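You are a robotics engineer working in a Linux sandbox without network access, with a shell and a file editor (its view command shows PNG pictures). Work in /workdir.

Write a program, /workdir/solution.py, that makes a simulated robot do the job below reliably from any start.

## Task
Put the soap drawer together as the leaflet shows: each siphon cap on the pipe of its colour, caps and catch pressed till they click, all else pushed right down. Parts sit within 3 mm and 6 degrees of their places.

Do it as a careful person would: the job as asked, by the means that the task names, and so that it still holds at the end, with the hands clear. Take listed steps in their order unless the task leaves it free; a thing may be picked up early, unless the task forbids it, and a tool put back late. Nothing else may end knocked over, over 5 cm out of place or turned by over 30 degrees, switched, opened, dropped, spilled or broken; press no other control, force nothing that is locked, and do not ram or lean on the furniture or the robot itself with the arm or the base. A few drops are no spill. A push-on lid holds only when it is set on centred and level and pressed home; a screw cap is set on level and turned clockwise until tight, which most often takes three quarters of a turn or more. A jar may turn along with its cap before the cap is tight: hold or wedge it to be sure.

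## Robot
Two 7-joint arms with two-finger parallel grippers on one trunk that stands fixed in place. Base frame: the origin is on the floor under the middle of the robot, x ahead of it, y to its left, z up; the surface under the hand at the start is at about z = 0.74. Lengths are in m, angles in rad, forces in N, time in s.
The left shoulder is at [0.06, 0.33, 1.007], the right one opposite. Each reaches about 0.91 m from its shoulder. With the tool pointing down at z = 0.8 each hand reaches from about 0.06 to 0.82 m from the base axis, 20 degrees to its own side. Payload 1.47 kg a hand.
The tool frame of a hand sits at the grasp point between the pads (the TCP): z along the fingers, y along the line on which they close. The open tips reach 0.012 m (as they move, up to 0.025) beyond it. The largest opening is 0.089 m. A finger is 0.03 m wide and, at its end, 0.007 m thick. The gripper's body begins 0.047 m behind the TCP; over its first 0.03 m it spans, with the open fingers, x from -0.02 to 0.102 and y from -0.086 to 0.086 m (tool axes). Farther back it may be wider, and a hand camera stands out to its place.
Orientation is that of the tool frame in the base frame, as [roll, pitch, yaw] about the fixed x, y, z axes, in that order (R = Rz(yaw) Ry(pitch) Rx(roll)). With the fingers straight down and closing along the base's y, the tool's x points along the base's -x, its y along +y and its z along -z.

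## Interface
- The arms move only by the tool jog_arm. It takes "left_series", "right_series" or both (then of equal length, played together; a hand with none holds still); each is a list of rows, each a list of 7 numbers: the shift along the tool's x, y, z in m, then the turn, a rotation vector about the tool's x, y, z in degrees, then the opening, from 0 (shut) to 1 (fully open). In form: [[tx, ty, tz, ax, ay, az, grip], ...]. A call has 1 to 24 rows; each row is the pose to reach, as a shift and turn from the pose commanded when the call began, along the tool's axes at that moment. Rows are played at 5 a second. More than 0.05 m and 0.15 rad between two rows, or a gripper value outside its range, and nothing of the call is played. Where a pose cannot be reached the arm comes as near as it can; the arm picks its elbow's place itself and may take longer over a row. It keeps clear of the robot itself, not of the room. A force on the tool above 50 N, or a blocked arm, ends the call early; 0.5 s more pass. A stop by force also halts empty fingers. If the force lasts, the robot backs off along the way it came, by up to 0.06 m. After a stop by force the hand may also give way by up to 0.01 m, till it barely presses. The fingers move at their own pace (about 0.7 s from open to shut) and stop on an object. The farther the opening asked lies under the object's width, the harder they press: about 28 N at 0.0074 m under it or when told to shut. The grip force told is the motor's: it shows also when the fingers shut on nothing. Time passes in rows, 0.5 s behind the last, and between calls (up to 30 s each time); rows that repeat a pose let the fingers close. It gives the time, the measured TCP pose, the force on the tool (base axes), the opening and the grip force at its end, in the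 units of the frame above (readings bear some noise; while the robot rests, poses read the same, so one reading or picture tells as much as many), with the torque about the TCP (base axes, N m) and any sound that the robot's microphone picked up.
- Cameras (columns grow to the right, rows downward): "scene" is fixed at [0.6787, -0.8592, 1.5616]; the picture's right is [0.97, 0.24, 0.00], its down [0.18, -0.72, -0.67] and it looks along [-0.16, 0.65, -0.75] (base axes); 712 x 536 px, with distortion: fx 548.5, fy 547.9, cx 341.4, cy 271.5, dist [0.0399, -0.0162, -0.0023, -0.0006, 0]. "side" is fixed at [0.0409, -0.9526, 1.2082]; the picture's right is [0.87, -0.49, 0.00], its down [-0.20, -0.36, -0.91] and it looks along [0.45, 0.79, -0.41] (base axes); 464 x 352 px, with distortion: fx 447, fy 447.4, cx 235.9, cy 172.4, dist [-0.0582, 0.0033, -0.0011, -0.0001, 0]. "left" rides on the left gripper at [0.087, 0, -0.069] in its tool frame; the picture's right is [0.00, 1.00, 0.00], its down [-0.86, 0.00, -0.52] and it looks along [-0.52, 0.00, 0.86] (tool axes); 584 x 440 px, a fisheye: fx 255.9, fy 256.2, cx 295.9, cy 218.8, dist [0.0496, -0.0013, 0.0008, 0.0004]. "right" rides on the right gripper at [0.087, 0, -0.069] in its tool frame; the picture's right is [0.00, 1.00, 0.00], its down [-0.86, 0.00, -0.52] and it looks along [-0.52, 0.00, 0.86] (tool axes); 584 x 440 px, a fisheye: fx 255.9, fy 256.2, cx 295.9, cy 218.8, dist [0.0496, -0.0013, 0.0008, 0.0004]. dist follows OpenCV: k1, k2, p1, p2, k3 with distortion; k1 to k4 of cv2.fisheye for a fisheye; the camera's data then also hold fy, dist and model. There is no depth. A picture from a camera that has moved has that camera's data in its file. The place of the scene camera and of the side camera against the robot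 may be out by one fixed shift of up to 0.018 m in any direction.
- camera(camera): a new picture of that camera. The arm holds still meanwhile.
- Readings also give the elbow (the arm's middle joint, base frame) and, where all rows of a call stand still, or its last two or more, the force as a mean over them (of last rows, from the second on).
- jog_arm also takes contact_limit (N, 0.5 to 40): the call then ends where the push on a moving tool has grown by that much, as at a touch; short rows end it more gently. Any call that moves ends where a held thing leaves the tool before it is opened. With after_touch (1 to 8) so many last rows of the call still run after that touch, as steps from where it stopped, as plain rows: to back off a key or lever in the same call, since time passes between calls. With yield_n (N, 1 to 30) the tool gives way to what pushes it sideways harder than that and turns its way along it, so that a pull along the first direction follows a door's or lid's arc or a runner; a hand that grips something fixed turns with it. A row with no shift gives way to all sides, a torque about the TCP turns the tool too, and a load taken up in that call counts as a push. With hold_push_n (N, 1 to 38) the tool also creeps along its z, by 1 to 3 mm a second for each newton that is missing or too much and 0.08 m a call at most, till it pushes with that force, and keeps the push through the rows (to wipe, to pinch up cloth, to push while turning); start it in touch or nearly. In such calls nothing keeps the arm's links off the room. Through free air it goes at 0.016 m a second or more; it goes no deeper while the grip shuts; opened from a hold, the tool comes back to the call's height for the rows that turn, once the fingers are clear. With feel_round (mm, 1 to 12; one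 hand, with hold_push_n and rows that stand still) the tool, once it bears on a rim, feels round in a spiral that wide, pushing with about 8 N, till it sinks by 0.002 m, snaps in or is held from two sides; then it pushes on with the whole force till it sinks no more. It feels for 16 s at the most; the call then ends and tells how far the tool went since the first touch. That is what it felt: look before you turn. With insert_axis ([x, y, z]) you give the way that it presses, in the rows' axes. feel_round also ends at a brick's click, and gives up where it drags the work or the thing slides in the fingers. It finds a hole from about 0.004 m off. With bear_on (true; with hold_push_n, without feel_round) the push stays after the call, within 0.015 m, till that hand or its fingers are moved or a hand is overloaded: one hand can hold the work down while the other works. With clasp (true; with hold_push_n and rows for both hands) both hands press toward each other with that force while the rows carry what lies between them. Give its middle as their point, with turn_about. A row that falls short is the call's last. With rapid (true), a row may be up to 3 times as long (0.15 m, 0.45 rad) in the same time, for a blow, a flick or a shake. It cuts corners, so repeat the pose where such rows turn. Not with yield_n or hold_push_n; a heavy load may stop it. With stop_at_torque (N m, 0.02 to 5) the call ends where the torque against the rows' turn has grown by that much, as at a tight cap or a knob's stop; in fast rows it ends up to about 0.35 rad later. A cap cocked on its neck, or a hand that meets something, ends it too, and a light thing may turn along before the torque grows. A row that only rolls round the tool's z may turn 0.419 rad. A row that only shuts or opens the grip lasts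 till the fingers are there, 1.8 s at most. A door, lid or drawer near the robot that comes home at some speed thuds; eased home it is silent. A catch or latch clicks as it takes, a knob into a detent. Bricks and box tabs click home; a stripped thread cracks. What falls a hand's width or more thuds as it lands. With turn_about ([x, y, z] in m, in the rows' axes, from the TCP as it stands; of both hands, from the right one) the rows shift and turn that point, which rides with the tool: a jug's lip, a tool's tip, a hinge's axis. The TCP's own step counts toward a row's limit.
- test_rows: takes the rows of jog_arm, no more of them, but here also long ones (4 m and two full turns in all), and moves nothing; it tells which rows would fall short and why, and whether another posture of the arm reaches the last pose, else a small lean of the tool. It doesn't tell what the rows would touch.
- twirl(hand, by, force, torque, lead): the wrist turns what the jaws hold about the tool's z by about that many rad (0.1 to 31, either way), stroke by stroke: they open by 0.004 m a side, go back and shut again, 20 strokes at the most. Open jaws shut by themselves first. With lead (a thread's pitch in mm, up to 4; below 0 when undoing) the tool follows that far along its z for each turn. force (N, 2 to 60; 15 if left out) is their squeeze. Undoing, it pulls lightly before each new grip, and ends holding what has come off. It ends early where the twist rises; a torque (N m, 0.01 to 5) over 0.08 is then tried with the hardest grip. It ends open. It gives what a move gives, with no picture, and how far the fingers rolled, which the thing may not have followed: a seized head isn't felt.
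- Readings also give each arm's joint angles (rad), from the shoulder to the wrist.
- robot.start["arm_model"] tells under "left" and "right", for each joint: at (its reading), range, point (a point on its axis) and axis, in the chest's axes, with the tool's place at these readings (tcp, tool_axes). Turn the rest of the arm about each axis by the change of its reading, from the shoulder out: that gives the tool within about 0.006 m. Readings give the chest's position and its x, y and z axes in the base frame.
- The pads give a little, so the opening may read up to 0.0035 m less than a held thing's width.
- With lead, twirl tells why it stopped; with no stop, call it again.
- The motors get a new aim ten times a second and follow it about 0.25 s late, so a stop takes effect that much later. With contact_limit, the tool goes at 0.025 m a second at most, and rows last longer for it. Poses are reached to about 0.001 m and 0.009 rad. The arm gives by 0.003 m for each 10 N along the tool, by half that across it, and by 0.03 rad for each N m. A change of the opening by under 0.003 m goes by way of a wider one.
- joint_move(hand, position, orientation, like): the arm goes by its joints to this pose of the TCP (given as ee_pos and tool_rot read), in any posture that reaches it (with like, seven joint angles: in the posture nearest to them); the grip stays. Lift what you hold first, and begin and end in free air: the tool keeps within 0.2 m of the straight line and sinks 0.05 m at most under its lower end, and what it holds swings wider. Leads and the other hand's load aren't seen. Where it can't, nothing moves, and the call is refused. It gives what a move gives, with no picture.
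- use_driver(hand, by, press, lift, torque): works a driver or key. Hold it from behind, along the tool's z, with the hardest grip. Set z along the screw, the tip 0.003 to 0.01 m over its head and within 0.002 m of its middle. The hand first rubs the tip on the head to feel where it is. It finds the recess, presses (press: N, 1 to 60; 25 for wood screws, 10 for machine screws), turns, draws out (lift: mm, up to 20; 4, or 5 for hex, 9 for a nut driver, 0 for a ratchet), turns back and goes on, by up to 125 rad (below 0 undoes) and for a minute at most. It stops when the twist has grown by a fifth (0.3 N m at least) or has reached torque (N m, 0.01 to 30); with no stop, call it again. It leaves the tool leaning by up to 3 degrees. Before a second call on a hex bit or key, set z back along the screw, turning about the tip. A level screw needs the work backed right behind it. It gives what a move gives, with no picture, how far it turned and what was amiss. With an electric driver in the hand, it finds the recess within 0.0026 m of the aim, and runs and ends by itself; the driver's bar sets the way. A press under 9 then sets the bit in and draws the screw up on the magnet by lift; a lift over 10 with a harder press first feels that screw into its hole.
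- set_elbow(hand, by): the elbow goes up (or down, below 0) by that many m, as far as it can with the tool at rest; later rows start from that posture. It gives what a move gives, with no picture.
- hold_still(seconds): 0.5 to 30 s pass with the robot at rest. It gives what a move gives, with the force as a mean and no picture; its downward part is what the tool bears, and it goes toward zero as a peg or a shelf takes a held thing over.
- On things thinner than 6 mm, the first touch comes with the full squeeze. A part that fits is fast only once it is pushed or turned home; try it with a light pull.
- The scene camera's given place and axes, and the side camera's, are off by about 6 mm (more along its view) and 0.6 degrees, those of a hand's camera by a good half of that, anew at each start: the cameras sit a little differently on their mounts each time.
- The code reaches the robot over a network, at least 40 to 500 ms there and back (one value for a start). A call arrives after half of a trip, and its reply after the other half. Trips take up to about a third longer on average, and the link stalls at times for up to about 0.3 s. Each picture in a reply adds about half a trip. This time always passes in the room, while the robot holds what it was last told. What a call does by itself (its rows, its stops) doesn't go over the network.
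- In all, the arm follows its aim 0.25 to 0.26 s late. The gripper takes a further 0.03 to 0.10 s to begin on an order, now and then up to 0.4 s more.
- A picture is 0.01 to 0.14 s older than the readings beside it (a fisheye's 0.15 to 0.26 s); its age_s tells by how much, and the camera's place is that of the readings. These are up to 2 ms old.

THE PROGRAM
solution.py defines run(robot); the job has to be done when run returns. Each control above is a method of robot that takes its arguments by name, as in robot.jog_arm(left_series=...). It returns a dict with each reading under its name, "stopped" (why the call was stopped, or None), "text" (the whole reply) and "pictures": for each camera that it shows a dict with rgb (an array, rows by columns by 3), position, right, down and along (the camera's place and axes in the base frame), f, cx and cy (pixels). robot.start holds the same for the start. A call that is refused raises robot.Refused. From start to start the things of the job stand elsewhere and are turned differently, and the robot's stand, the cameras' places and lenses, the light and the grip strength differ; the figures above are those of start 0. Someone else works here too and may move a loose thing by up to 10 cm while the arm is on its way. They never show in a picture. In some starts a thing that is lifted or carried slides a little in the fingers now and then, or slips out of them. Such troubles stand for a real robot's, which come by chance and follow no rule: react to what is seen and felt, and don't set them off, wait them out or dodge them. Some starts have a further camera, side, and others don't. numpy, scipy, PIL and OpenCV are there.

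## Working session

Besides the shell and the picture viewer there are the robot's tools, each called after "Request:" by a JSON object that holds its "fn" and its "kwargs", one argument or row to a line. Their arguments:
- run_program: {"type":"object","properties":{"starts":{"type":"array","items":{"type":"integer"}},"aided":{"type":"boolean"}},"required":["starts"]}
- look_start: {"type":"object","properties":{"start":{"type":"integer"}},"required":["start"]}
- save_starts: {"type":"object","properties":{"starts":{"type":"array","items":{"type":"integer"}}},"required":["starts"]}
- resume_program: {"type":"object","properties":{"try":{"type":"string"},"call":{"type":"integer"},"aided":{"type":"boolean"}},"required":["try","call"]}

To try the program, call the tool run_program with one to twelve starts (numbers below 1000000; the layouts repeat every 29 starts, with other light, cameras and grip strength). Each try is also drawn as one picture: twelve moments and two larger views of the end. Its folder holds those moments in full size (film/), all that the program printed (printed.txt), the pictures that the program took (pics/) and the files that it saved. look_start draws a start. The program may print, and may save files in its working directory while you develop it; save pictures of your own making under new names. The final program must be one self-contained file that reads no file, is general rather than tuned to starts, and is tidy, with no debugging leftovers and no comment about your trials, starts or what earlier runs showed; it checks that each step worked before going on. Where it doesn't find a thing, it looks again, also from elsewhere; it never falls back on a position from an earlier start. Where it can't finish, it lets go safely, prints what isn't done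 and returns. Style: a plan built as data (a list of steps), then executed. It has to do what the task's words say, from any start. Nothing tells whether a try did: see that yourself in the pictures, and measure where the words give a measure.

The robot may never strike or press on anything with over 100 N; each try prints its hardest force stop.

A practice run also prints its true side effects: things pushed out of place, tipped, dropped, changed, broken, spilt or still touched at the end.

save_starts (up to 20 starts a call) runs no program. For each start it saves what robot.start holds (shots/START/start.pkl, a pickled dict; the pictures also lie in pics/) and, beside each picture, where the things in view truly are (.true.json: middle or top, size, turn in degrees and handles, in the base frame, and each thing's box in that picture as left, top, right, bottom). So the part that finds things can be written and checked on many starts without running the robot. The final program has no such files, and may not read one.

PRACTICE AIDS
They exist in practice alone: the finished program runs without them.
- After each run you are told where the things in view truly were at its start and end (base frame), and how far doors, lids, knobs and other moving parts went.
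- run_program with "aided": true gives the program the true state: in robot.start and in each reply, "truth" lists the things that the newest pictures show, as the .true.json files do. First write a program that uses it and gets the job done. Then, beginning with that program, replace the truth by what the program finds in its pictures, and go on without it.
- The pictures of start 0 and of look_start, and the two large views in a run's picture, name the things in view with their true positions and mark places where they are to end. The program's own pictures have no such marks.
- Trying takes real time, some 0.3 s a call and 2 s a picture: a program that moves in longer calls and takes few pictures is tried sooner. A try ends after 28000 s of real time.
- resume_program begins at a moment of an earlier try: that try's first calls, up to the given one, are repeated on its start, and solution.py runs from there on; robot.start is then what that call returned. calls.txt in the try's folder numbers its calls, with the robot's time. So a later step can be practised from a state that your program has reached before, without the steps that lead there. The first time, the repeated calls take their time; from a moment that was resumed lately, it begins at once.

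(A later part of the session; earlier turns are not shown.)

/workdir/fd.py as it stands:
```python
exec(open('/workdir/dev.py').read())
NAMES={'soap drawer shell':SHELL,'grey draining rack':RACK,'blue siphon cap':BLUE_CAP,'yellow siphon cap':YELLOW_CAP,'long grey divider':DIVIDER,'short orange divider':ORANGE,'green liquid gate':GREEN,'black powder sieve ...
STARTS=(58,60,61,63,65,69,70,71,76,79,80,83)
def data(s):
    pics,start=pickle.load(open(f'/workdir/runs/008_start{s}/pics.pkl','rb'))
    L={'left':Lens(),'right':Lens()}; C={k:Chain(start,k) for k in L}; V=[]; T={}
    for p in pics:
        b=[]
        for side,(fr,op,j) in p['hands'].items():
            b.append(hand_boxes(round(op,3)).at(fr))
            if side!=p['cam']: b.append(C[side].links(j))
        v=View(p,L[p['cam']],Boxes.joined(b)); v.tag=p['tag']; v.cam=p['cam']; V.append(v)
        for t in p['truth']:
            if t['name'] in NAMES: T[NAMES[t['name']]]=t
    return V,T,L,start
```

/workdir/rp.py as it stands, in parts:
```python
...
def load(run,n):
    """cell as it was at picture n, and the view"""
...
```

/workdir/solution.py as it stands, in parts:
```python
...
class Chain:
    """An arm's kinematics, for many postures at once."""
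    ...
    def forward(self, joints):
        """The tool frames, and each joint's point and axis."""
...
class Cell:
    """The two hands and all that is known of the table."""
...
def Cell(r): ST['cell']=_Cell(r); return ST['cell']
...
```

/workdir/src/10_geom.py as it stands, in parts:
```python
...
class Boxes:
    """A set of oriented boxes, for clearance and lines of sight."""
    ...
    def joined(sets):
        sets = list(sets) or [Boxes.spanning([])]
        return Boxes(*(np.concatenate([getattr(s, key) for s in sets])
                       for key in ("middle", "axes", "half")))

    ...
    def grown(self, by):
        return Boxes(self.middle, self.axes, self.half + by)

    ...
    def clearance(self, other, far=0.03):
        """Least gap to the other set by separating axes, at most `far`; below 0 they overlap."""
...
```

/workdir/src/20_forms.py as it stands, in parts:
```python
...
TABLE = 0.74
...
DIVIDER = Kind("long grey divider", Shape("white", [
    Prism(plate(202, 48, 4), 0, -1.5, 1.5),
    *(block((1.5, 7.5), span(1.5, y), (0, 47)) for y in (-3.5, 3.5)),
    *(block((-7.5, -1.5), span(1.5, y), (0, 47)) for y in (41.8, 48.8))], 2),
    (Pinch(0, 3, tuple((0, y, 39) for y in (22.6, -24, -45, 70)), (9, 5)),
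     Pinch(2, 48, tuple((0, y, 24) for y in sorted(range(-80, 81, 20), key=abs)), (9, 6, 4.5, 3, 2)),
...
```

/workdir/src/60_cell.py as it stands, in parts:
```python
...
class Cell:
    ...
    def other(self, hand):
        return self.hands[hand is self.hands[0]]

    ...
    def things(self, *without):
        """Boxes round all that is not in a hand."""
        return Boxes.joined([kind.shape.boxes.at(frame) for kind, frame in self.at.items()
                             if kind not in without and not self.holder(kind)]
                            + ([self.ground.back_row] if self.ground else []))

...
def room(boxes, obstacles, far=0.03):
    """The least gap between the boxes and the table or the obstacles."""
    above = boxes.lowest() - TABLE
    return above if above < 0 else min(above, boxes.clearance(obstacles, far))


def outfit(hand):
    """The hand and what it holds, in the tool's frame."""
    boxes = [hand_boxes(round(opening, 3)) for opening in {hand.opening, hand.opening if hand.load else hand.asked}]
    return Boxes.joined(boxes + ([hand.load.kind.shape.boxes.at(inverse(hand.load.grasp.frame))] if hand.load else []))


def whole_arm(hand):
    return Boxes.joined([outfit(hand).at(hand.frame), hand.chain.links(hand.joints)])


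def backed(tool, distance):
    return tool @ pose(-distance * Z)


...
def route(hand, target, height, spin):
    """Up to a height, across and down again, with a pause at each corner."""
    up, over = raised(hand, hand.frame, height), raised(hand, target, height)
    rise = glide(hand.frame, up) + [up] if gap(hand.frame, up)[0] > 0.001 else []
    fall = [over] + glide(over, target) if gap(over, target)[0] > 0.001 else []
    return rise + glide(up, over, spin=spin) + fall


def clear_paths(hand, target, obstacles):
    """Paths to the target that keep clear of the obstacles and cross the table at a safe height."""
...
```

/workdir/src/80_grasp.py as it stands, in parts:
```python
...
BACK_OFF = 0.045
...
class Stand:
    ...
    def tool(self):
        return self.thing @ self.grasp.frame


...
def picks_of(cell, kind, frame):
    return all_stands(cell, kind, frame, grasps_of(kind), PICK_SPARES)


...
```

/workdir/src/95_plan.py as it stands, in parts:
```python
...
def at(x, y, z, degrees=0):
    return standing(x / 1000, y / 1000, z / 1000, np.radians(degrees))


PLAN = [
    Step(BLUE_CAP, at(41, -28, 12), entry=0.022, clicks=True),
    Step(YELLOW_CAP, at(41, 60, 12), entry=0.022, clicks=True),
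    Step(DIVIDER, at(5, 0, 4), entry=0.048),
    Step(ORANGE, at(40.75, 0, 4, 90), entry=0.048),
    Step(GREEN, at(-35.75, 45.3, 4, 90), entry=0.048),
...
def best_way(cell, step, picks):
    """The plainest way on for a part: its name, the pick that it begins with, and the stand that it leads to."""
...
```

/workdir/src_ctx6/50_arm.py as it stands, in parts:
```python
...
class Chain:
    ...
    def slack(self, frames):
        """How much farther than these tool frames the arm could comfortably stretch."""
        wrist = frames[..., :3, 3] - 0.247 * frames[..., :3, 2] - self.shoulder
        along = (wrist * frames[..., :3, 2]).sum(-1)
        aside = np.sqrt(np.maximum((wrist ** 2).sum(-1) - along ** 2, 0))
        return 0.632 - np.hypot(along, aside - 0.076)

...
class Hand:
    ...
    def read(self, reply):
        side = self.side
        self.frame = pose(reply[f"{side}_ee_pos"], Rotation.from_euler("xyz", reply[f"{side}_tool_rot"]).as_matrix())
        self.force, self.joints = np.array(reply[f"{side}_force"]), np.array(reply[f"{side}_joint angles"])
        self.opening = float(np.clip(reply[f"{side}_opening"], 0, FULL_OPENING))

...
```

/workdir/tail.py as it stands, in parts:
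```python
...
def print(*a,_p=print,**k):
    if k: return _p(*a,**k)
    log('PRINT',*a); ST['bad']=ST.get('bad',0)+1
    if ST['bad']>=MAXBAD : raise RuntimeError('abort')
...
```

```bash
cd /workdir && grep -n "" runs/019_start180/log.txt | sed -n '/ 29[0-9]  /,/ 34[0-9]  /p' | cut -c1-220 | head -40; echo; grep -n "" runs/019_start193/log.txt | sed -n '/ 12[0-9]  /,/ 15[0-9]  /p' | cut -c1-260 | head -40; echo;  grep -n "" runs/019_start197/log.txt | sed -n '/ 44[0-9]  /,/ 47[0-9]  /p' | cut -c1-260 | head -40
```

```text
58: 150   291    feel 5.0 True left [ 0.1 -0.2  0.2] F [ 0.5 -0.7  0.4]
59: 151   293    opening 0.0 -> 47.9 F [ 0.7 -0.3 -0.3]
60: 152   295   hand_over left [r w3 o19 t45 c0.00]
61: 152   295    unwind left
62: 155   300     ~ set_elbow None {'left hand out of reach, approached as far as the arm can': 'row 1'}
63: 167   320    gauge l31,r32,r34 0.48 [0.2, 0.34, 0.34, 0.48, 0.07, 0.12] 0.48 [-1.4  0.4 -1. ] r[-1.5  5.   0.4] err [ 0. -0.  1.]
64: 167   320    seize long grey divider [r w3 o19 t44 c0.00]
65: 170   329     gauge r35 0.43 [0.35, 0.43, 0.43, 0.37, 0.03, 0.01] 0.43 [0.6 0.2 1.4] r[ 0.4 -0.5 -0.1] err [ 0. -1.  1.]
66: 170   329     gauge r35,r32,r34 0.48 [0.48, 0.49, 0.49, 0.49, 0.04, 0.1] 0.49 [ 0.8 -1.   1.3] r[-0.1 -0.5 -0.3] err [ 1. -0.  0.]
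67: 172   339     feel 5.0 True left [-1.1 -0.5 -0.5] F [ 0.8  0.  -0.2]
68: 174   341     opening 0.0 -> 3.1 F [-0.7 -0.5  0.5]
132: 292   564    refit black sieve r54 0.44  d [0.1 0.2 0. ] 0.5deg err [-0.  0.  0.]
133: 292   564   seize black sieve [r w5 o21 t0 c0.00] True
134: 295   570    refit black sieve r55 0.51  d [-0.8  0.9 -0. ] 0.3deg err [-1.  1. -0.]
135: 295   570    refit black sieve r55,r54 0.49  d [-0.3  0.5 -0. ] 0.1deg err [-1.  1.  0.]
136: 299   576    feel 5.0 True left [1.  0.1 0.2] F [0.  0.6 0.5]
137: 301   578    opening 0.0 -> 4.1 F [ 0.6  0.  -1.9]
138: 302   580   insert black sieve [r w5 o12 t0 c0.13]
139: 305   584    ~ short {'right hand would fall short': 'row 18, 19, 20, 21, 22, 23, 24 (row 18: joint 1 at its end (1 is at the shoulder); short by 0.022 m and 0.1
140: 306   584    ~ short {'right hand would fall short': 'row 18, 19, 20, 21, 22, 23, 24 (row 18: joint 1 at its end (1 is at the shoulder); short by 0.019 m and 0.1
141: 307   584    ~ short {'right hand would fall short': 'row 17, 18, 19, 20, 21, 22, 23, 24 (row 17: joint 1 at its end (1 is at the shoulder); short by 0.017 m and
142: 308   584    ~ short {'right hand would fall short': 'row 12, 13, 14, 15, 16, 17, 18, 19, 20, 21, 22, 23, 24 (row 12: joint 1, 7 at its end (1 is at the shoulder
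143: 309   584    ~ short {'right hand would fall short': 'row 12, 13, 14, 15, 16, 17, 18, 19, 20, 21, 22, 23, 24 (row 12: joint 1, 7 at its end (1 is at the shoulder
144: 310   584    ~ short {'right hand would fall short': 'row 12, 13, 14, 15, 16, 17, 18, 19, 20, 21, 22, 23, 24 (row 12: joint 1, 7 at its end (1 is at the shoulder
145: 310   584    unwind right
146: 313   591     ~ set_elbow None {'right hand out of reach, approached as far as the arm can': 'row 1'}
147: 314   591    ~ short {'right hand would fall short': 'row 15, 16, 17, 18 (row 15: joint 1 at its end (1 is at the shoulder); short by 0.02 m and 0.105 rad; anoth
148: 315   591    ~ short {'right hand would fall short': 'row 14, 15, 16, 17, 18, 19 (row 14: joint 1 at its end (1 is at the shoulder); short by 0.005 m and 0.017 r
149: 316   591    ~ short {'right hand would fall short': 'row 15, 16, 17, 18, 19, 20, 21 (row 15: joint 1 at its end (1 is at the shoulder); short by 0.025 m and 0.1
150: 317   591    ~ short {'right hand would fall short': 'row 12, 13, 14, 15, 16, 17, 18, 19, 20, 21, 22, 23, 24 (row 12: joint 1, 7 at its end (1 is at the shoulder
151: 318   591    ~ short {'right hand would fall short': 'row 11, 12, 13, 14, 15, 16, 17, 18, 19, 20, 21, 22, 23, 24 (row 11: joint 1, 7 at its end (1 is at the shou
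152: 319   591    ~ short {'right hand would fall short': 'row 11, 12, 13, 14, 15, 16, 17, 18, 19, 20, 21, 22, 23, 24 (row 11: joint 1, 7 at its end (1 is at the shou
153: 319   591    unwind right
154: 322   597     ~ set_elbow None {'right hand out of reach, approached as far as the arm can': 'row 1'}
155: 323   597    ~ short {'right hand would fall short': 'row 15, 16, 17, 18 (row 15: joint 1 at its end (1 is at the shoulder); short by 0.02 m and 0.105 rad; anoth
156: 324   597    ~ short {'right hand would fall short': 'row 14, 15, 16, 17, 18, 19 (row 14: joint 1 at its end (1 is at the shoulder); short by 0.005 m and 0.017 r
157: 325   597    ~ short {'right hand would fall short': 'row 15, 16, 17, 18, 19, 20, 21 (row 15: joint 1 at its end (1 is at the shoulder); short by 0.024 m and 0.1
158: 326   597    ~ short {'right hand would fall short': 'row 12, 13, 14, 15, 16, 17, 18, 19, 20, 21, 22, 23, 24 (row 12: joint 1, 7 at its end (1 is at the shoulder
159: 327   597    ~ short {'right hand would fall short': 'row 11, 12, 13, 14, 15, 16, 17, 18, 19, 20, 21, 22, 23, 24 (row 11: joint 1, 7 at its end (1 is at the shou
160: 328   597    ~ short {'right hand would fall short': 'row 11, 12, 13, 14, 15, 16, 17, 18, 19, 20, 21, 22, 23, 24 (row 11: joint 1, 7 at its end (1 is at the shou

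9:  63   121    refit blue cap r18 0.55  d [-0.3  0.1 -0. ] 8.9deg err [-0. -0. -0.]
10:  63   121    refit blue cap r18,r17 0.58  d [-0.2  0.  -0. ] 19.1deg err [-0. -1. -0.]
11:  66   125    feel 5.0 True left [-1.1  0.9 -0.8] F [0.1 0.2 0.9]
12:  68   127    opening 0.0 -> 23.3 F [ 0.4 -0.3  0.8]
13:  69   129   insert blue cap [r w24 o38 t0 c0.00]
14:  75   136    refit shell r19,l20 0.66  d [ 0.1 -0.7 -0.1] 0.1deg err [-0. -1.  0.]
15:  75   136    gauge r19,l20 0.49 [0.23, 0.28, 0.33, 0.46, 0.08, 0.14] 0.49 [0.4 0.8 5.6] r[ 0.3 -0.4  0. ] err [ 0.  0. -0.]
16:  77   140    feel 5.0 True left [-0.4  0.4  0.2] F [1.1 0.4 0.5] z37.2
17:  80   145    feel 5.0 False left [ 0.5 -0.1  2.9] F [-0.1 -0.2  1.2] z12.9
18:  81   146    ~ jog_arm None {'heard': 'snap'}
19:  81   146    push 10.0  F [-1.1 -3.2  9.8] tool [435.3  34.4 799.6] z11.3
20:  82   148    push 1.0  F [-0.2 -0.5  0.5] tool [434.7  34.2 799.8] z11.5
21:  83   149    opening 38.0 -> 38.0 F [-0.8  1.   1.2]
22:  84   152   clicked True
40: 120   205    feel 5.0 True left [-0.7  0.8  1.9] F [ 0.  -0.4  3.8] z12.0
41: 121   207    ~ jog_arm None {'heard': 'snap'}
42: 121   207    push 10.0  F [-2.3 -2.2 10.6] tool [446.9 -52.7 793.9] z11.0
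43: 122   208    push 1.0  F [-0.9 -0.7  0.2] tool [446.1 -52.8 794.1] z11.2
44: 123   210    opening 38.0 -> 37.8 F [-1.   0.3 -0.1]
45: 124   212   clicked True
46: 124   212   inspect yellow cap
47: 130   217    refit shell r27,r28 0.58  d [-0.9 -0.8 -0.1] 0.5deg err [-0. -1.  0.]
48: 130   217    refit yellow cap r27,r28 0.63  d [-0.4 -0.  -1.1] 1.1deg err [-1. -1. -1.]
49: 130   217   => seen True off [ 0.4 -0.3 -1.3] r[-1.3 -0.3 53.3] [ 0.18 -1.26  1.33]
50: 130   217  ==== DONE yellow cap
51: 130   217  carry_out
52: 130   217   locate long grey divider
53: 134   225    refit long grey divider l29 0.74  d [-0.7  0.4 -0. ] 0.2deg err [-1. -0.  0.]
54: 134   225   seize long grey divider [l w48 o64 t0 c0.47] True
55: 136   231    unwind left
56: 139   235     ~ set_elbow None {'left hand out of reach, approached as far as the arm can': 'row 1'}
57: 141   239    TROUBLE the left hand found no way
58: 141   239   PRINT long grey divider: the left hand found no way
59: 141   239   regroup
60: 141   239    locate shell
61: 144   245     refit shell l30 0.68  d [ 0.9  1.4 -0. ] 0.3deg err [ 1.  0. -0.]
62: 144   245   locate long grey divider
63: 147   250    refit long grey divider l31 0.73  d [0.1 0.1 0. ] 0.1deg err [-1.  0.  0.]
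64: 147   250   seize long grey divider [l w48 o64 t0 c0.47] True
65: 147   250    unwind left

103: 248   442    refit shell l45,r46 0.75  d [ 0.4 -0.4 -0. ] 0.1deg err [ 0. -1. -0.]
104: 248   442    gauge l45,r46 0.75 [0.75, 0.75, 0.75, 0.75] 0.75 [-0.2 -0.3 -0.3] r[-0.  -0.   0.2] err [-0. -1. -0.]
105: 249   444    feel 5.0 True left [-0.   0.9  1.2] F [-0.2  0.3  0.4] z56.3
106: 257   456    feel 5.0 False left [-0.2 -0.3  2.6] F [ 0.3 -0.2  1. ] z4.7
107: 258   458    push 10.0  F [-3.9  2.  10. ] tool [564.1  61.4 801.2] z4.4
108: 259   460    push 1.0  F [0.5 0.7 1.6] tool [563.5  62.1 801.5] z4.7
109: 260   461    opening 10.0 -> 10.0 F [ 0.2 -0.3  0.1]
110: 261   463   clicked False
111: 261   463   inspect orange divider
112: 271   481    refit shell l47,l48 0.76  d [ 0.3 -0.6 -0.1] 0.4deg err [0. 0. 0.]
113: 271   481    refit orange divider l47,l48 0.63  d [3.5 0.9 0.3] 4.3deg err [ 2. -1.  1.]
114: 271   481   => seen True off [3.2 0.8 0.1] r[ 0.3 -4.4 -0.1] [1.48 0.04 4.45]
115: 271   481  ==== DONE orange divider
116: 271   481  carry_out
117: 271   481   locate green gate
118: 275   490    refit green gate l49 0.67  d [-3.2 -1.   2.9] 2.2deg err [-1. -0. -1.]
119: 279   498    refit green gate l49,l50 0.73  d [ 0. -0.  1.] 1.3deg err [-0. -0.  0.]
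120: 279   498   seize green gate [l w3 o19 t1 c0.00] True
121: 283   508    refit green gate l51 0.80  d [0.6 0.4 0.5] 1.2deg err [-0.  0.  1.]
122: 283   508    refit green gate l51,l49,l50 0.75  d [0.2 0.2 0.4] 0.6deg err [-0.  0.  0.]
123: 287   514    feel 5.0 True left [ 0.7 -1.3  0.9] F [-0.2 -0.2  0.5]
124: 289   516    opening 0.0 -> 2.8 F [ 0.5 -0.4  0.3]
125: 290   518   insert green gate [l w3 o17 t0 c0.00]
126: 296   526    refit shell l52,r53 0.76  d [-0.7 -0.3 -0. ] 0.1deg err [-0. -0.  0.]
127: 296   526    gauge l52,r53 0.70 [0.7, 0.7, 0.71, 0.7] 0.71 [-0.2  0.2 -0.4] r[ 0.1  0.1 -0.1] err [0. 0. 1.]
128: 297   528    feel 5.0 True left [0.2 0.2 0.8] F [-0.1  0.8  0.2] z56.1
129: 301   537    feel 5.0 True left [-0.1 -0.6  2.2] F [-0.7  0.   3.9] z4.5
130: 302   538    push 10.0  F [-3.1  0.7  9.8] tool [601.8 133.5 795.8] z4.6
131: 303   540    push 1.0  F [-0.1  0.2 -0.4] tool [601.1 134.1 795.9] z4.7
132: 304   541    opening 17.0 -> 16.7 F [ 0.1 -0.1 -0.9]
133: 305   544   clicked False
134: 305   544   inspect green gate
135: 313   557    refit shell l54,l55 0.72  d [-0.3 -0.3 -0.2] 0.3deg err [-1. -0.  0.]
136: 313   557    refit green gate l54,l55 0.77  d [-0.   0.6 -0.3] 0.9deg err [0. 1. 0.]
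137: 313   557   => seen True off [0.1 0.7 0.3] r[  1.1  -0.2 179.8] [0.73 0.27 0.74]
138: 313   557  ==== DONE green gate
139: 313   557  carry_out
140: 313   557   locate black sieve
141: 316   562    refit black sieve r56 0.48  d [ 0.  -0.9  0. ] 0.5deg err [0. 0. 0.]
142: 316   562   seize black sieve [r w5 o21 t24 c0.35] True
```

```bash
cd /workdir && sed -n '/ 452 /,/ 500 /p' runs/019_start197/log.txt | cut -c1-200 | head -50; grep -E "^ (30[3-9]|31[0-9]) " runs/019_start180/calls.txt | cut -c1-420 | head -12; head -c 1200 runs/019_start180/calls.txt
```

```text
1 0.2 s test_rows
2 4.2 s jog_arm
3 4.5 s test_rows
4 10.2 s jog_arm
5 10.4 s camera
6 10.9 s test_rows
7 13.0 s jog_arm
8 13.3 s camera
9 13.8 s test_rows
10 16.2 s jog_arm
11 16.4 s camera
12 16.9 s test_rows
13 18.9 s jog_arm
14 19.1 s camera
15 19.6 s test_rows
16 21.4 s jog_arm
17 21.7 s test_rows
18 25.4 s jog_arm
19 25.7 s camera
20 26.1 s test_rows
21 28.9 s jog_arm
22 29.2 s camera
23 29.6 s test_rows
24 32.0 s jog_arm
25 32.3 s camera
26 32.8 s test_rows
27 34.9 s jog_arm
28 35.2 s camera
29 39.5 s test_rows
30 43.1 s jog_arm
31 43.3 s camera
32 45.8 s test_rows
33 49.5 s jog_arm
34 49.7 s camera
35 52.0 s test_rows
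36 54.7 s jog_arm
37 55.0 s camera
38 57.4 s test_rows
39 60.8 s jog_arm
40 64.0 s jog_arm
41 64.3 s camera
42 66.8 s test_rows
43 70.1 s jog_arm
44 70.4 s test_rows
45 76.0 s jog_arm
46 76.3 s camera
47 78.1 s test_rows
48 81.7 s jog_arm
49 81.9 s camera
50 83.9 s test_rows
51 86.5 s jog_arm
52 86.8 s camera
53 89.2 s test_rows
54 92.6 s jog_arm
55 96.0 s jog_arm
56 96.2 s camera
57 126.6 s test_rows
58 129.4 s jog_arm
59 129.7 s camera
60 134.3 s test_rows
61 137.8 s jog_arm
62 138.2 s test_rows
63 142.1 s jog_arm
64 145.9 s jog_arm
65 146.2 s camera
66 147.
```

```bash
cd /workdir && cat > q10.py <<'E'
exec(open('/workdir/rp.py').read())
c,v=load('019_start193',29); K=DIVIDER
print({k.name:F[:3,3].round(3).tolist() for k,F in c.at.items()})
picks=picks_of(c,K,c.at[K]); step=PLAN[2]
name,pick,st=best_way(c,step,picks); print(name,pick.tool.round(3),pick.opening,pick.cost)
h=pick.hand; target=backed(pick.tool,BACK_OFF); h.asked=pick.opening
ob=Boxes.joined([c.things(), whole_arm(c.other(h)).grown(0.005)])
print('room',room(outfit(h).at(target),ob), 'back row',outfit(h).at(target).clearance(c.ground.back_row), h.chain.slack(target))
print(len(list(clear_paths(h,target,ob))))
print(np.c_[c.ground.back_row.middle,c.ground.back_row.half].round(3)[20:])
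for hgt in TABLE+np.arange(0.1,0.42,0.06):
    p=route(h,target,hgt,None); print(round(hgt,2),[int(1000*room(outfit(h).at(f),ob)) for f in p])
E
python q10.py
```

```text
{'shell': [0.479, 0.011, 0.74], 'rack': [0.544, 0.246, 0.74], 'white front panel': [0.634, -0.148, 0.74], 'blue cap': [0.435, 0.034, 0.751], 'yellow cap': [0.446, -0.054, 0.751], 'black sieve': [0.682, -0.23, 0.74], 'purple cup': [0.694, -0.069, 0.74], 'teal cover': [0.477, -0.348, 0.74], 'red catch': [0.693, -0.002, 0.74], 'orange divider': [0.459, 0.279, 0.747], 'green gate': [0.539, 0.283, 0.744], 'long grey divider': [0.751, 0.265, 0.747]}
hand over [[-0.02  -1.     0.     0.728]
 [-1.     0.02   0.     0.326]
 [-0.    -0.    -1.     0.764]
 [ 0.     0.     0.     1.   ]] 0.064 0.4700000200777803
room 0.004550864642328095 back row 0.004550864642328095 0.038141786971645275
0
[[ 1.038 -0.108  0.87   0.222  0.018  0.14 ]
 [ 1.038 -0.077  0.87   0.222  0.018  0.14 ]
 [ 1.035 -0.047  0.87   0.225  0.018  0.14 ]
 [ 1.035 -0.017  0.87   0.225  0.017  0.14 ]
 [ 1.032  0.012  0.87   0.227  0.017  0.14 ]
 [ 1.03   0.043  0.87   0.23   0.018  0.14 ]
 [ 1.03   0.073  0.87   0.23   0.017  0.14 ]
 [ 1.028  0.103  0.87   0.232  0.018  0.14 ]
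 [ 1.028  0.132  0.87   0.232  0.018  0.14 ]
 [ 1.025  0.163  0.87   0.235  0.018  0.14 ]
 [ 1.022  0.193  0.87   0.238  0.018  0.14 ]
 [ 1.022  0.223  0.87   0.238  0.018  0.14 ]
 [ 1.022  0.252  0.87   0.238  0.018  0.14 ]
 [ 1.022  0.283  0.87   0.238  0.018  0.14 ]
 [ 1.045  0.313  0.87   0.215  0.018  0.14 ]
 [ 1.075  0.343  0.87   0.185  0.018  0.14 ]
 [ 1.095  0.373  0.87   0.165  0.018  0.14 ]
 [ 1.112  0.403  0.87   0.147  0.018  0.14 ]
 [ 1.12   0.433  0.87   0.14   0.018  0.14 ]
 [ 1.128  0.462  0.87   0.132  0.018  0.14 ]
 [ 1.125  0.492  0.87   0.135  0.018  0.14 ]
 [ 1.125  0.522  0.87   0.135  0.018  0.14 ]
 [ 1.13   0.552  0.87   0.13   0.018  0.14 ]
 [ 1.13   0.582  0.87   0.13   0.018  0.14 ]
 [ 1.13   0.612  0.87   0.13   0.018  0.14 ]
 [ 1.13   0.643  0.87   0.13   0.018  0.14 ]]
0.84 [28, 23, 19, 17, 17, 18, 18, 13, 8, 4, 4, 4]
0.9 [30, 30, 28, 23, 19, 17, 17, 18, 18, 13, 8, 4, 4, 4, 4, 4]
0.96 [30, 30, 30, 30, 30, 30, 30, 30, 30, 25, 18, 13, 8, 4, 4, 4, 4, 4, 4]
1.02 [30, 30, 30, 30, 30, 30, 30, 30, 30, 30, 30, 30, 30, 30, 26, 26, 7, 7, 6, 6, 4]
1.08 [30, 30, 30, 30, 30, 30, 30, 30, 30, 30, 30, 30, 30, 30, 30, 30, 30, 30, 27, 7, 7, 7, 6, 4]
1.14 [30, 30, 30, 30, 30, 30, 30, 30, 30, 30, 30, 30, 30, 30, 30, 30, 30, 30, 30, 30, 30, 30, 18, 8, 7, 7, 4]
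```

```bash
cd /workdir && cat > q11.py <<'E'
exec(open('/workdir/rp.py').read())
c,v=load('019_start180',55)
for h in c.hands: print(h.side,h.chain.range.round(2).tolist(),h.chain.axes[0],h.chain.shoulder)
for n in range(40,70):
    try: p,side,st,truth=pickle.load(open('/workdir/runs/019_start180/p%03d.pkl'%n,'rb'))
    except: break
    print(n,st['n'],side,st['hands']['right']['joints'].round(2),st['hands']['right']['frame'][:3,3].round(3),st['hands']['left']['joints'].round(2))
st=pickle.load(open('/workdir/runs/019_start180/end.pkl','rb')); print(st['hands']['right']['joints'],st['hands']['right']['frame'])
E
python q11.py; grep -m1 "joint 1 at its end" runs/019_start180/log.txt; grep -n -A14 "insert red catch\|seize red catch" runs/019_start197/log.txt | cut -c1-230 | head -70
```

```text
left [[-3.05, 3.05], [-2.02, 2.06], [-3.05, 3.05], [-0.05, 3.16], [-3.05, 3.05], [-1.66, 3.11], [-3.05, 3.05]] [ 0.  0. -1.] [0.06  0.33  1.007]
right [[-3.05, 3.05], [-2.02, 2.06], [-3.05, 3.05], [-0.05, 3.16], [-3.05, 3.05], [-1.66, 3.11], [-3.05, 3.05]] [0. 0. 1.] [ 0.06  -0.33   1.007]
40 209 left [ 0.81 -0.84 -0.91  2.35 -0.64  1.42  0.73] [ 0.379 -0.458  0.99 ] [-0.06  0.19  0.16  2.14 -0.17  1.3  -0.2 ]
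41 212 left [ 0.81 -0.84 -0.91  2.36 -0.64  1.42  0.73] [ 0.379 -0.459  0.991] [-0.24 -0.44 -0.02  2.9   0.84  0.58  1.4 ]
42 215 left [ 0.81 -0.84 -0.91  2.36 -0.64  1.42  0.73] [ 0.379 -0.459  0.991] [-0.24 -0.16  0.06  2.57  0.27  0.84  1.01]
43 223 left [ 0.81 -0.84 -0.91  2.36 -0.64  1.42  0.73] [ 0.379 -0.458  0.991] [0.19 0.4  0.38 1.91 0.04 0.75 2.09]
44 227 right [ 2.   -0.82 -1.21  2.6  -1.73  0.88 -1.61] [ 0.422 -0.042  0.932] [0.19 0.4  0.38 1.91 0.05 0.75 2.09]
45 241 left [ 2.   -0.82 -1.21  2.6  -1.73  0.88 -1.61] [ 0.422 -0.042  0.932] [ 0.12  0.65  0.52  1.53 -0.11  1.18  1.01]
46 248 left [ 0.88 -0.89 -0.95  2.34 -0.68  1.46  0.25] [ 0.38 -0.46  0.99] [-0.18  0.41  0.92  2.15 -1.21  0.66 -1.54]
47 251 left [ 0.87 -0.89 -0.95  2.34 -0.68  1.46  0.25] [ 0.38 -0.46  0.99] [-0.35  0.49  0.54  1.79 -0.34  1.44 -0.07]
48 255 left [ 0.87 -0.89 -0.95  2.34 -0.68  1.46  0.25] [ 0.38 -0.46  0.99] [-0.28 -0.23  0.32  2.76  1.13  0.26  1.75]
49 259 left [ 0.87 -0.89 -0.95  2.34 -0.68  1.46  0.25] [ 0.38 -0.46  0.99] [-0.14  0.03  0.15  2.4  -0.    0.72 -1.75]
50 266 left [ 0.87 -0.89 -0.95  2.34 -0.68  1.46  0.25] [ 0.38 -0.46  0.99] [ 0.17  0.48  0.32  1.76 -0.18  0.93 -0.99]
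51 270 right [ 2.42 -0.61 -1.53  2.31 -1.7   0.77 -1.54] [0.464 0.034 0.93 ] [ 0.18  0.48  0.32  1.76 -0.18  0.93 -0.99]
52 285 left [ 0.82 -0.83 -0.92  2.35 -0.63  1.42  0.73] [ 0.38 -0.46  0.99] [ 0.14  0.26  0.34  2.23 -0.98  0.36 -1.82]
53 289 left [ 0.81 -0.83 -0.92  2.35 -0.63  1.42  0.73] [ 0.38 -0.46  0.99] [0.33 0.66 0.1  1.41 0.04 1.3  0.4 ]
54 292 right [ 2.46 -0.62 -2.28  1.85 -0.34  0.77  2.24] [ 0.637 -0.251  0.848] [0.33 0.66 0.1  1.41 0.04 1.3  0.4 ]
55 295 right [ 2.54 -0.79 -2.19  1.67 -0.72  1.07  1.21] [ 0.64  -0.246  0.831] [0.33 0.66 0.1  1.41 0.04 1.3  0.4 ]
56 331 left [ 2.48 -0.06 -2.45  1.83 -0.04  1.27  0.66] [ 0.553 -0.33   1.022] [0.21 0.25 0.2  2.   0.24 0.82 1.81]
57 360 left [ 2.42 -0.06 -2.4   1.83 -0.04  1.27  0.66] [ 0.553 -0.33   1.021] [ 0.27  0.35  0.29  1.8  -0.12  1.    2.17]
58 389 left [ 2.37 -0.07 -2.34  1.83 -0.05  1.26  0.66] [ 0.553 -0.331  1.021] [ 0.24  0.36  0.32  1.79 -0.13  1.01  2.19]
59 418 left [ 2.32 -0.07 -2.28  1.83 -0.06  1.26  0.67] [ 0.552 -0.33   1.021] [ 0.25  0.36  0.32  1.8  -0.13  1.01  2.18]
60 447 left [ 2.26 -0.08 -2.23  1.82 -0.06  1.27  0.67] [ 0.553 -0.33   1.021] [ 0.22  0.37  0.34  1.79 -0.14  1.01  2.19]
61 476 left [ 2.22 -0.08 -2.18  1.83 -0.07  1.27  0.68] [ 0.552 -0.33   1.021] [ 0.2   0.37  0.36  1.8  -0.15  1.01  2.2 ]
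62 505 left [ 2.17 -0.09 -2.13  1.83 -0.07  1.27  0.68] [ 0.552 -0.329  1.022] [ 0.19  0.37  0.38  1.8  -0.16  1.    2.2 ]
[ 2.215 -0.08  -2.182  1.829 -0.068  1.265  0.679] [[ 0.81  -0.586  0.001  0.552]
 [-0.586 -0.81   0.001 -0.33 ]
 [ 0.    -0.002 -1.     1.021]
 [ 0.     0.     0.     1.   ]]
 305   584    ~ short {'right hand would fall short': 'row 18, 19, 20, 21, 22, 23, 24 (row 18: joint 1 at its end (1 is at the shoulder); short by 0.022 m and 0.1
211: 447   780   seize red catch [l w28 o44 t12 c0.20] True
212- 450   785    refit red catch l76 0.68  d [-0.3 -1.1  1. ] 2.0deg err [-1. -0. -0.]
213- 450   785    refit red catch l76,l74,l75 0.64  d [ 0.4 -0.5  0.8] 2.2deg err [-1. -0. -0.]
214- 453   789    feel 5.0 True left [ 0.5  1.3 -0.5] F [-0.4 -0.1 -0.1]
215- 455   792    opening 0.0 -> 28.2 F [0.8 0.1 0.7]
216: 456   793   insert red catch [l w28 o42 t12 c0.22]
217- 456   793    unwind left
218- 459   798     ~ set_elbow None {'left hand out of reach, approached as far as the arm can': 'row 1'}
219- 461   804    unwind left
220- 464   809     ~ set_elbow None {'left hand out of reach, approached as far as the arm can': 'row 1'}
221- 466   812    TROUBLE the left hand found no way
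222- 466   812   PRINT red catch: the left hand found no way
223- 466   812   regroup
224- 466   812    locate shell
225- 469   817     refit shell r77 0.77  d [1.6 0.8 0.1] 0.1deg err [ 0. -0.  0.]
226: 469   817   insert red catch [l w28 o42 t12 c0.49]
227- 471   822    unwind left
228- 474   826     ~ set_elbow None {'left hand out of reach, approached as far as the arm can': 'row 1'}
229- 476   830    unwind left
230- 479   834     ~ set_elbow None {'left hand out of reach, approached as far as the arm can': 'row 1'}
231- 481   837    TROUBLE the left hand found no way
232- 481   837   PRINT red catch: the left hand found no way
233- 481   837   regroup
234- 481   837    locate shell
235- 484   843     refit shell r78 0.73  d [-0.2 -0.1 -0. ] 0.0deg err [ 0. -0.  0.]
236: 484   843   insert red catch [l w28 o42 t12 c0.46]
237- 486   848    unwind left
238- 489   851     ~ set_elbow None {'left hand out of reach, approached as far as the arm can': 'row 1'}
239- 491   854    unwind left
240- 494   857     ~ set_elbow None {'left hand out of reach, approached as far as the arm can': 'row 1'}
241- 496   860    TROUBLE the left hand found no way
242- 496   860   PRINT red catch: the left hand found no way
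243- 496   860   regroup
244- 496   860    locate shell
245- 499   866     refit shell r79 0.70  d [-0.2 -0.7 -0. ] 0.0deg err [-0. -1.  0.]
246: 499   866   insert red catch [l w28 o42 t12 c0.41]
247- 507   880    refit shell l80,r81 0.62  d [-1.5  0.8 -0.1] 0.1deg err [-2. -0. -0.]
248- 507   880    gauge l80,r81 0.57 [0.57, 0.57, 0.57, 0.59] 0.59 [-0.1 -0.8  0.4] r[-0.3  0.   0. ] err [ 1.  0. -1.]
249- 509   884    feel 5.0 True left [-0.4  0.5  0.8] F [ 0.1 -0.6 -0.4] z43.9
250- 514   890    ~ jog_arm None {'heard': 'snap'}
251- 514   890    feel 5.0 True left [0.4 0.5 2.1] F [-1.2 -1.   3.9] z24.2
252- 515   892    push 10.0  F [-3.9  0.8 10.8] tool [684.9  66.7 809.4] z24.1
253- 516   893    push 1.0  F [-0.1  1.4  0.9] tool [683.5  67.1 809.4] z24.1
254- 517   895    opening 42.0 -> 42.0 F [ 0.2 -0.1 -0.3]
255- 518   897   clicked True
256- 518   897   inspect red catch
257- 526   904    refit shell l82,l83 0.64  d [-1.3  0.8 -0.1] 0.0deg err [-0.  1.  0.]
258- 526   904    refit red catch l82,l83 0.63  d [ 0.6 -1.   0.9] 3.1deg err [ 1. -0. -0.]
259- 526   904   => seen True off [1.2 0.4 1.1] r[ 0.7 -2.4 -2.4] [0.65 1.05 3.54]
260- 526   904  ==== DONE red catch
```

```bash
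cd /workdir && sed -n 308,316p runs/019_start180/calls.txt; cat src/[0-9]*.py > solution.py; cat >> solution.py <<'E'

def run(robot):
    c=Cell.__new__(Cell); c.robot=robot
    s=robot.start
    print(s['right_joint angles'],s['right_ee_pos'],s['right_tool_rot'], 'arm_model' in s)
    import pickle
    for name,pos,like in (('a',[0.463,-0.33,1.021],[0,-0.22,0,2.12,0,1.24,0.66]),('b',[0.64,-0.33,1.02],[0,0.33,0,1.46,0,1.35,0.66]),('c',s['right_ee_pos'],[0,-0.06,0,1.83,0,1.27,0.66]),('d',s['right_ee_pos'],[1.2,-0.06,-1.2,1.83,0,1.27,0.66]),('e',s['right_ee_pos'],[0,-0.06,0,1.83,0,1.27,0.66])):
        try:
            r=robot.joint_move(hand='right',position=list(pos),orientation=list(s['right_tool_rot']),like=like); print(name,r['right_joint angles'],r['stopped'],r['time'])
        except robot.Refused as e: print(name,'refused',e)
E
```

```text
308 585.2 s test_rows
309 585.5 s test_rows
310 585.8 s test_rows
311 587.9 s jog_arm
312 589.6 s jog_arm
313 591.4 s set_elbow
314 592.3 s test_rows
315 592.6 s test_rows
316 592.9 s test_rows
```

Request:
{"fn": "resume_program", "kwargs": {
  "try": "019_start180",
  "call": 313
}}

```text
start 180: the program ran to its end; ended at 593 s after 5 calls; force stops 0; side effects: sd sieve is still touched; picture: runs/020_start180/film.png
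truly, at the start (base frame, m): soap drawer shell middle [0.54, 0.046, 0.766], turned -89.0 degrees; long grey divider middle [0.684, 0.295, 0.747], turned 83.0 degrees; short orange divider middle [0.4, 0.34, 0.772], turned -101.0 degrees; green liquid gate middle [0.479, 0.325, 0.77], turned -101.0 degrees; purple gel cup middle [0.521, -0.187, 0.758], turned -11.0 degrees; black powder sieve middle [0.64, -0.246, 0.76], turned -36.0 degrees; teal softener cover middle [0.484, -0.296, 0.754], turned 0.0 degrees; white front panel middle [0.329, -0.054, 0.774], turned -93.0 degrees; blue siphon cap middle [0.488, -0.079, 0.756], turned 7.0 degrees; yellow siphon cap middle [0.381, -0.074, 0.756], turned 166.0 degrees; red release catch middle [0.528, 0.238, 0.762], turned -168.0 degrees; grey draining rack middle [0.477, 0.289, 0.752], turned -101.0 degrees
truly, at the end (base frame, m): soap drawer shell middle [0.539, 0.047, 0.766], turned -89.0 degrees; long grey divider middle [0.531, 0.041, 0.768], turned -89.0 degrees; short orange divider middle [0.532, 0.006, 0.768], turned -89.0 degrees; green liquid gate middle [0.576, 0.082, 0.766], turned -89.0 degrees; purple gel cup middle [0.521, -0.187, 0.758], turned -11.0 degrees; black powder sieve middle [0.553, -0.331, 0.992], turned -36.0 degrees; teal softener cover middle [0.484, -0.296, 0.754], turned 0.0 degrees; white front panel middle [0.329, -0.054, 0.774], turned -93.0 degrees; blue siphon cap middle [0.504, 0.005, 0.768], turned 79.0 degrees; yellow siphon cap middle [0.592, 0.007, 0.768], turned 75.0 degrees; red release catch middle [0.529, 0.237, 0.762], turned -168.0 degrees; grey draining rack middle [0.478, 0.289, 0.752], turned -101.0 degrees
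[2.505, -0.059, -2.485, 1.827, -0.038, 1.267, 0.654] [0.5526, -0.3305, 1.0215] [-3.141, 0.0, -0.626] True
a refused it found no way there; nothing moved
b refused it found no way there; nothing moved
c refused it found no way there; nothing moved
d refused it found no way there; nothing moved
e refused it found no way there; nothing moved
```

```bash
cd /workdir && cat src/[0-9]*.py > solution.py; cat >> solution.py <<'E'

def run(robot):
    s=robot.start; ch=Chain(s,'right')
    print(s['left_joint angles'],s['left_ee_pos'])
    def go(name,q,like=True):
        F=ch.forward(np.array([q],float))[0][0]
        try:
            r=robot.joint_move(hand='right',position=F[:3,3].tolist(),orientation=Rotation.from_matrix(F[:3,:3]).as_euler('xyz').tolist(),**({'like':list(q)} if like else {})); print(name,F[:3,3].round(2),r['right_joint angles'],r['stopped'],r['time'])
        except robot.Refused as e: print(name,F[:3,3].round(2),'refused',e)
    go('same',[2.5,-0.06,-2.48,1.83,0,1.27,0.66])
    go('2.0',[2.0,-0.06,-2.0,1.83,0,1.27,0.66])
    go('park',[0.81,-0.84,-0.91,2.35,-0.64,1.42,0.73])
    go('fresh',[0,-0.22,0,2.12,0,1.24,0.66])
    go('fresh2',[0,0.33,0,1.46,0,1.35,0.66])
    go('fresh3',[0.3,0.33,0,1.46,0,1.35,0.66])
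    go('fresh4',[-0.3,0.33,0,1.46,0,1.35,0.66])
    go('nolike',[0,0.33,0,1.46,0,1.35,0.66],False)
E
```

```text
(no output)
```

Request:
{"fn": "resume_program", "kwargs": {
  "try": "019_start180",
  "call": 313
}}

```text
start 180: the program ran to its end; ended at 607 s after 8 calls; force stops 0; side effects: sd sieve is still touched; picture: runs/021_start180/film.png
truly, at the start (base frame, m): soap drawer shell middle [0.54, 0.046, 0.766], turned -89.0 degrees; long grey divider middle [0.684, 0.295, 0.747], turned 83.0 degrees; short orange divider middle [0.4, 0.34, 0.772], turned -101.0 degrees; green liquid gate middle [0.479, 0.325, 0.77], turned -101.0 degrees; purple gel cup middle [0.521, -0.187, 0.758], turned -11.0 degrees; black powder sieve middle [0.64, -0.246, 0.76], turned -36.0 degrees; teal softener cover middle [0.484, -0.296, 0.754], turned 0.0 degrees; white front panel middle [0.329, -0.054, 0.774], turned -93.0 degrees; blue siphon cap middle [0.488, -0.079, 0.756], turned 7.0 degrees; yellow siphon cap middle [0.381, -0.074, 0.756], turned 166.0 degrees; red release catch middle [0.528, 0.238, 0.762], turned -168.0 degrees; grey draining rack middle [0.477, 0.289, 0.752], turned -101.0 degrees
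truly, at the end (base frame, m): soap drawer shell middle [0.539, 0.047, 0.766], turned -89.0 degrees; long grey divider middle [0.531, 0.041, 0.768], turned -89.0 degrees; short orange divider middle [0.532, 0.006, 0.768], turned -89.0 degrees; green liquid gate middle [0.576, 0.082, 0.766], turned -89.0 degrees; purple gel cup middle [0.521, -0.187, 0.758], turned -11.0 degrees; black powder sieve middle [0.633, -0.332, 0.992], turned -38.0 degrees; teal softener cover middle [0.484, -0.296, 0.754], turned 0.0 degrees; white front panel middle [0.329, -0.054, 0.774], turned -93.0 degrees; blue siphon cap middle [0.504, 0.005, 0.768], turned 79.0 degrees; yellow siphon cap middle [0.592, 0.007, 0.768], turned 75.0 degrees; red release catch middle [0.529, 0.237, 0.762], turned -168.0 degrees; grey draining rack middle [0.478, 0.289, 0.752], turned -101.0 degrees; glove box middle [0.94, -0.42, 0.775], turned -85.0 degrees
[-0.082, -0.457, -0.262, 2.398, -0.124, 1.19, 0.25] [0.3799, 0.4595, 0.9901]
same [ 0.55 -0.32  1.02] [2.494, -0.061, -2.475, 1.827, -0.002, 1.272, 0.661] None 592.5
2.0 [ 0.55 -0.33  1.03] [1.901, -0.079, -1.892, 1.829, -0.017, 1.272, 0.672] None 594.1
park [ 0.38 -0.46  0.99] refused it found no way there; nothing moved
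fresh [ 0.47 -0.33  1.02] [0.009, -0.218, -0.009, 2.119, -0.003, 1.243, 0.658] None 597.7
fresh2 [ 0.63 -0.33  1.02] [0.009, 0.33, -0.009, 1.459, 0.002, 1.353, 0.656] None 600.2
fresh3 [ 0.61 -0.16  1.02] [0.291, 0.335, 0.009, 1.452, -0.002, 1.356, 0.665] None 602.3
fresh4 [ 0.61 -0.5   1.02] [-0.298, 0.332, 0.002, 1.459, -0.002, 1.347, 0.665] None 604.7
nolike [ 0.63 -0.33  1.02] [-0.103, 0.33, 0.122, 1.464, -0.038, 1.346, 0.682] None 606.7
```

```bash
cd /workdir && cat src/[0-9]*.py > solution.py; cat >> solution.py <<'E'

def run(robot):
    s=robot.start; ch=Chain(s,'right')
    def go(name,q,like=True):
        F=ch.forward(np.array([q],float))[0][0]
        try:
            r=robot.joint_move(hand='right',position=F[:3,3].tolist(),orientation=Rotation.from_matrix(F[:3,:3]).as_euler('xyz').tolist(),**({'like':list(q)} if like else {})); print(name,r['right_joint angles'],r['time']); return True
        except robot.Refused as e: print(name,'refused')
    for a in (0,0.4,0.8,1.2,1.6,2.0):
        if go('to %.1f'%a,[a,-0.22,-a,2.12,0,1.24,0.66]): break
    go('fresh',[0,-0.22,0,2.12,0,1.24,0.66])
    for a in (2.9,2.5,2.0,1.5):
        if go('to %.1f'%a,[a,-0.06,-a,1.83,0,1.27,0.66]): break
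    go('2.5',[2.5,-0.06,-2.5,1.83,0,1.27,0.66])
    go('fresh',[0,-0.22,0,2.12,0,1.24,0.66])
    go('2.9',[2.9,-0.06,-2.9,1.83,0,1.27,0.66])
    go('fresh',[0,-0.22,0,2.12,0,1.24,-2])
    go('fresh',[0,-0.22,0,2.12,0,1.24,2.5])
    go('park',[0.81,-0.84,-0.91,2.35,-0.64,1.42,0.73])
    go('fresh',[0,-0.22,0,2.12,0,1.24,0.66])
E
```

```text
(no output)
```

Request:
{"fn": "resume_program", "kwargs": {
  "try": "019_start180",
  "call": 313
}}

```text
start 180: the program ran to its end; ended at 605 s after 16 calls; force stops 0; side effects: sd sieve is still touched; picture: runs/022_start180/film.png
truly, at the start (base frame, m): soap drawer shell middle [0.54, 0.046, 0.766], turned -89.0 degrees; long grey divider middle [0.684, 0.295, 0.747], turned 83.0 degrees; short orange divider middle [0.4, 0.34, 0.772], turned -101.0 degrees; green liquid gate middle [0.479, 0.325, 0.77], turned -101.0 degrees; purple gel cup middle [0.521, -0.187, 0.758], turned -11.0 degrees; black powder sieve middle [0.64, -0.246, 0.76], turned -36.0 degrees; teal softener cover middle [0.484, -0.296, 0.754], turned 0.0 degrees; white front panel middle [0.329, -0.054, 0.774], turned -93.0 degrees; blue siphon cap middle [0.488, -0.079, 0.756], turned 7.0 degrees; yellow siphon cap middle [0.381, -0.074, 0.756], turned 166.0 degrees; red release catch middle [0.528, 0.238, 0.762], turned -168.0 degrees; grey draining rack middle [0.477, 0.289, 0.752], turned -101.0 degrees
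truly, at the end (base frame, m): soap drawer shell middle [0.539, 0.047, 0.766], turned -89.0 degrees; long grey divider middle [0.531, 0.041, 0.768], turned -89.0 degrees; short orange divider middle [0.532, 0.006, 0.768], turned -89.0 degrees; green liquid gate middle [0.576, 0.082, 0.766], turned -89.0 degrees; purple gel cup middle [0.521, -0.187, 0.758], turned -11.0 degrees; black powder sieve middle [0.551, -0.331, 0.986], turned -38.0 degrees; teal softener cover middle [0.484, -0.296, 0.754], turned 0.0 degrees; white front panel middle [0.329, -0.054, 0.774], turned -93.0 degrees; blue siphon cap middle [0.504, 0.005, 0.768], turned 79.0 degrees; yellow siphon cap middle [0.592, 0.007, 0.768], turned 75.0 degrees; red release catch middle [0.529, 0.237, 0.762], turned -168.0 degrees; grey draining rack middle [0.478, 0.289, 0.752], turned -101.0 degrees
to 0.0 refused
to 0.4 refused
to 0.8 refused
to 1.2 refused
to 1.6 [1.607, -0.218, -1.607, 2.117, 0.002, 1.243, 0.654] 594.6
fresh [0.005, -0.218, -0.007, 2.117, 0.0, 1.243, 0.658] 597.3
to 2.9 refused
to 2.5 refused
to 2.0 [1.906, -0.086, -1.888, 1.826, -0.035, 1.274, 0.686] 601.0
2.5 [2.351, -0.07, -2.344, 1.827, -0.017, 1.271, 0.674] 602.5
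fresh refused
2.9 [2.717, -0.063, -2.71, 1.833, -0.014, 1.267, 0.672] 604.2
fresh refused
fresh refused
park refused
fresh refused
```

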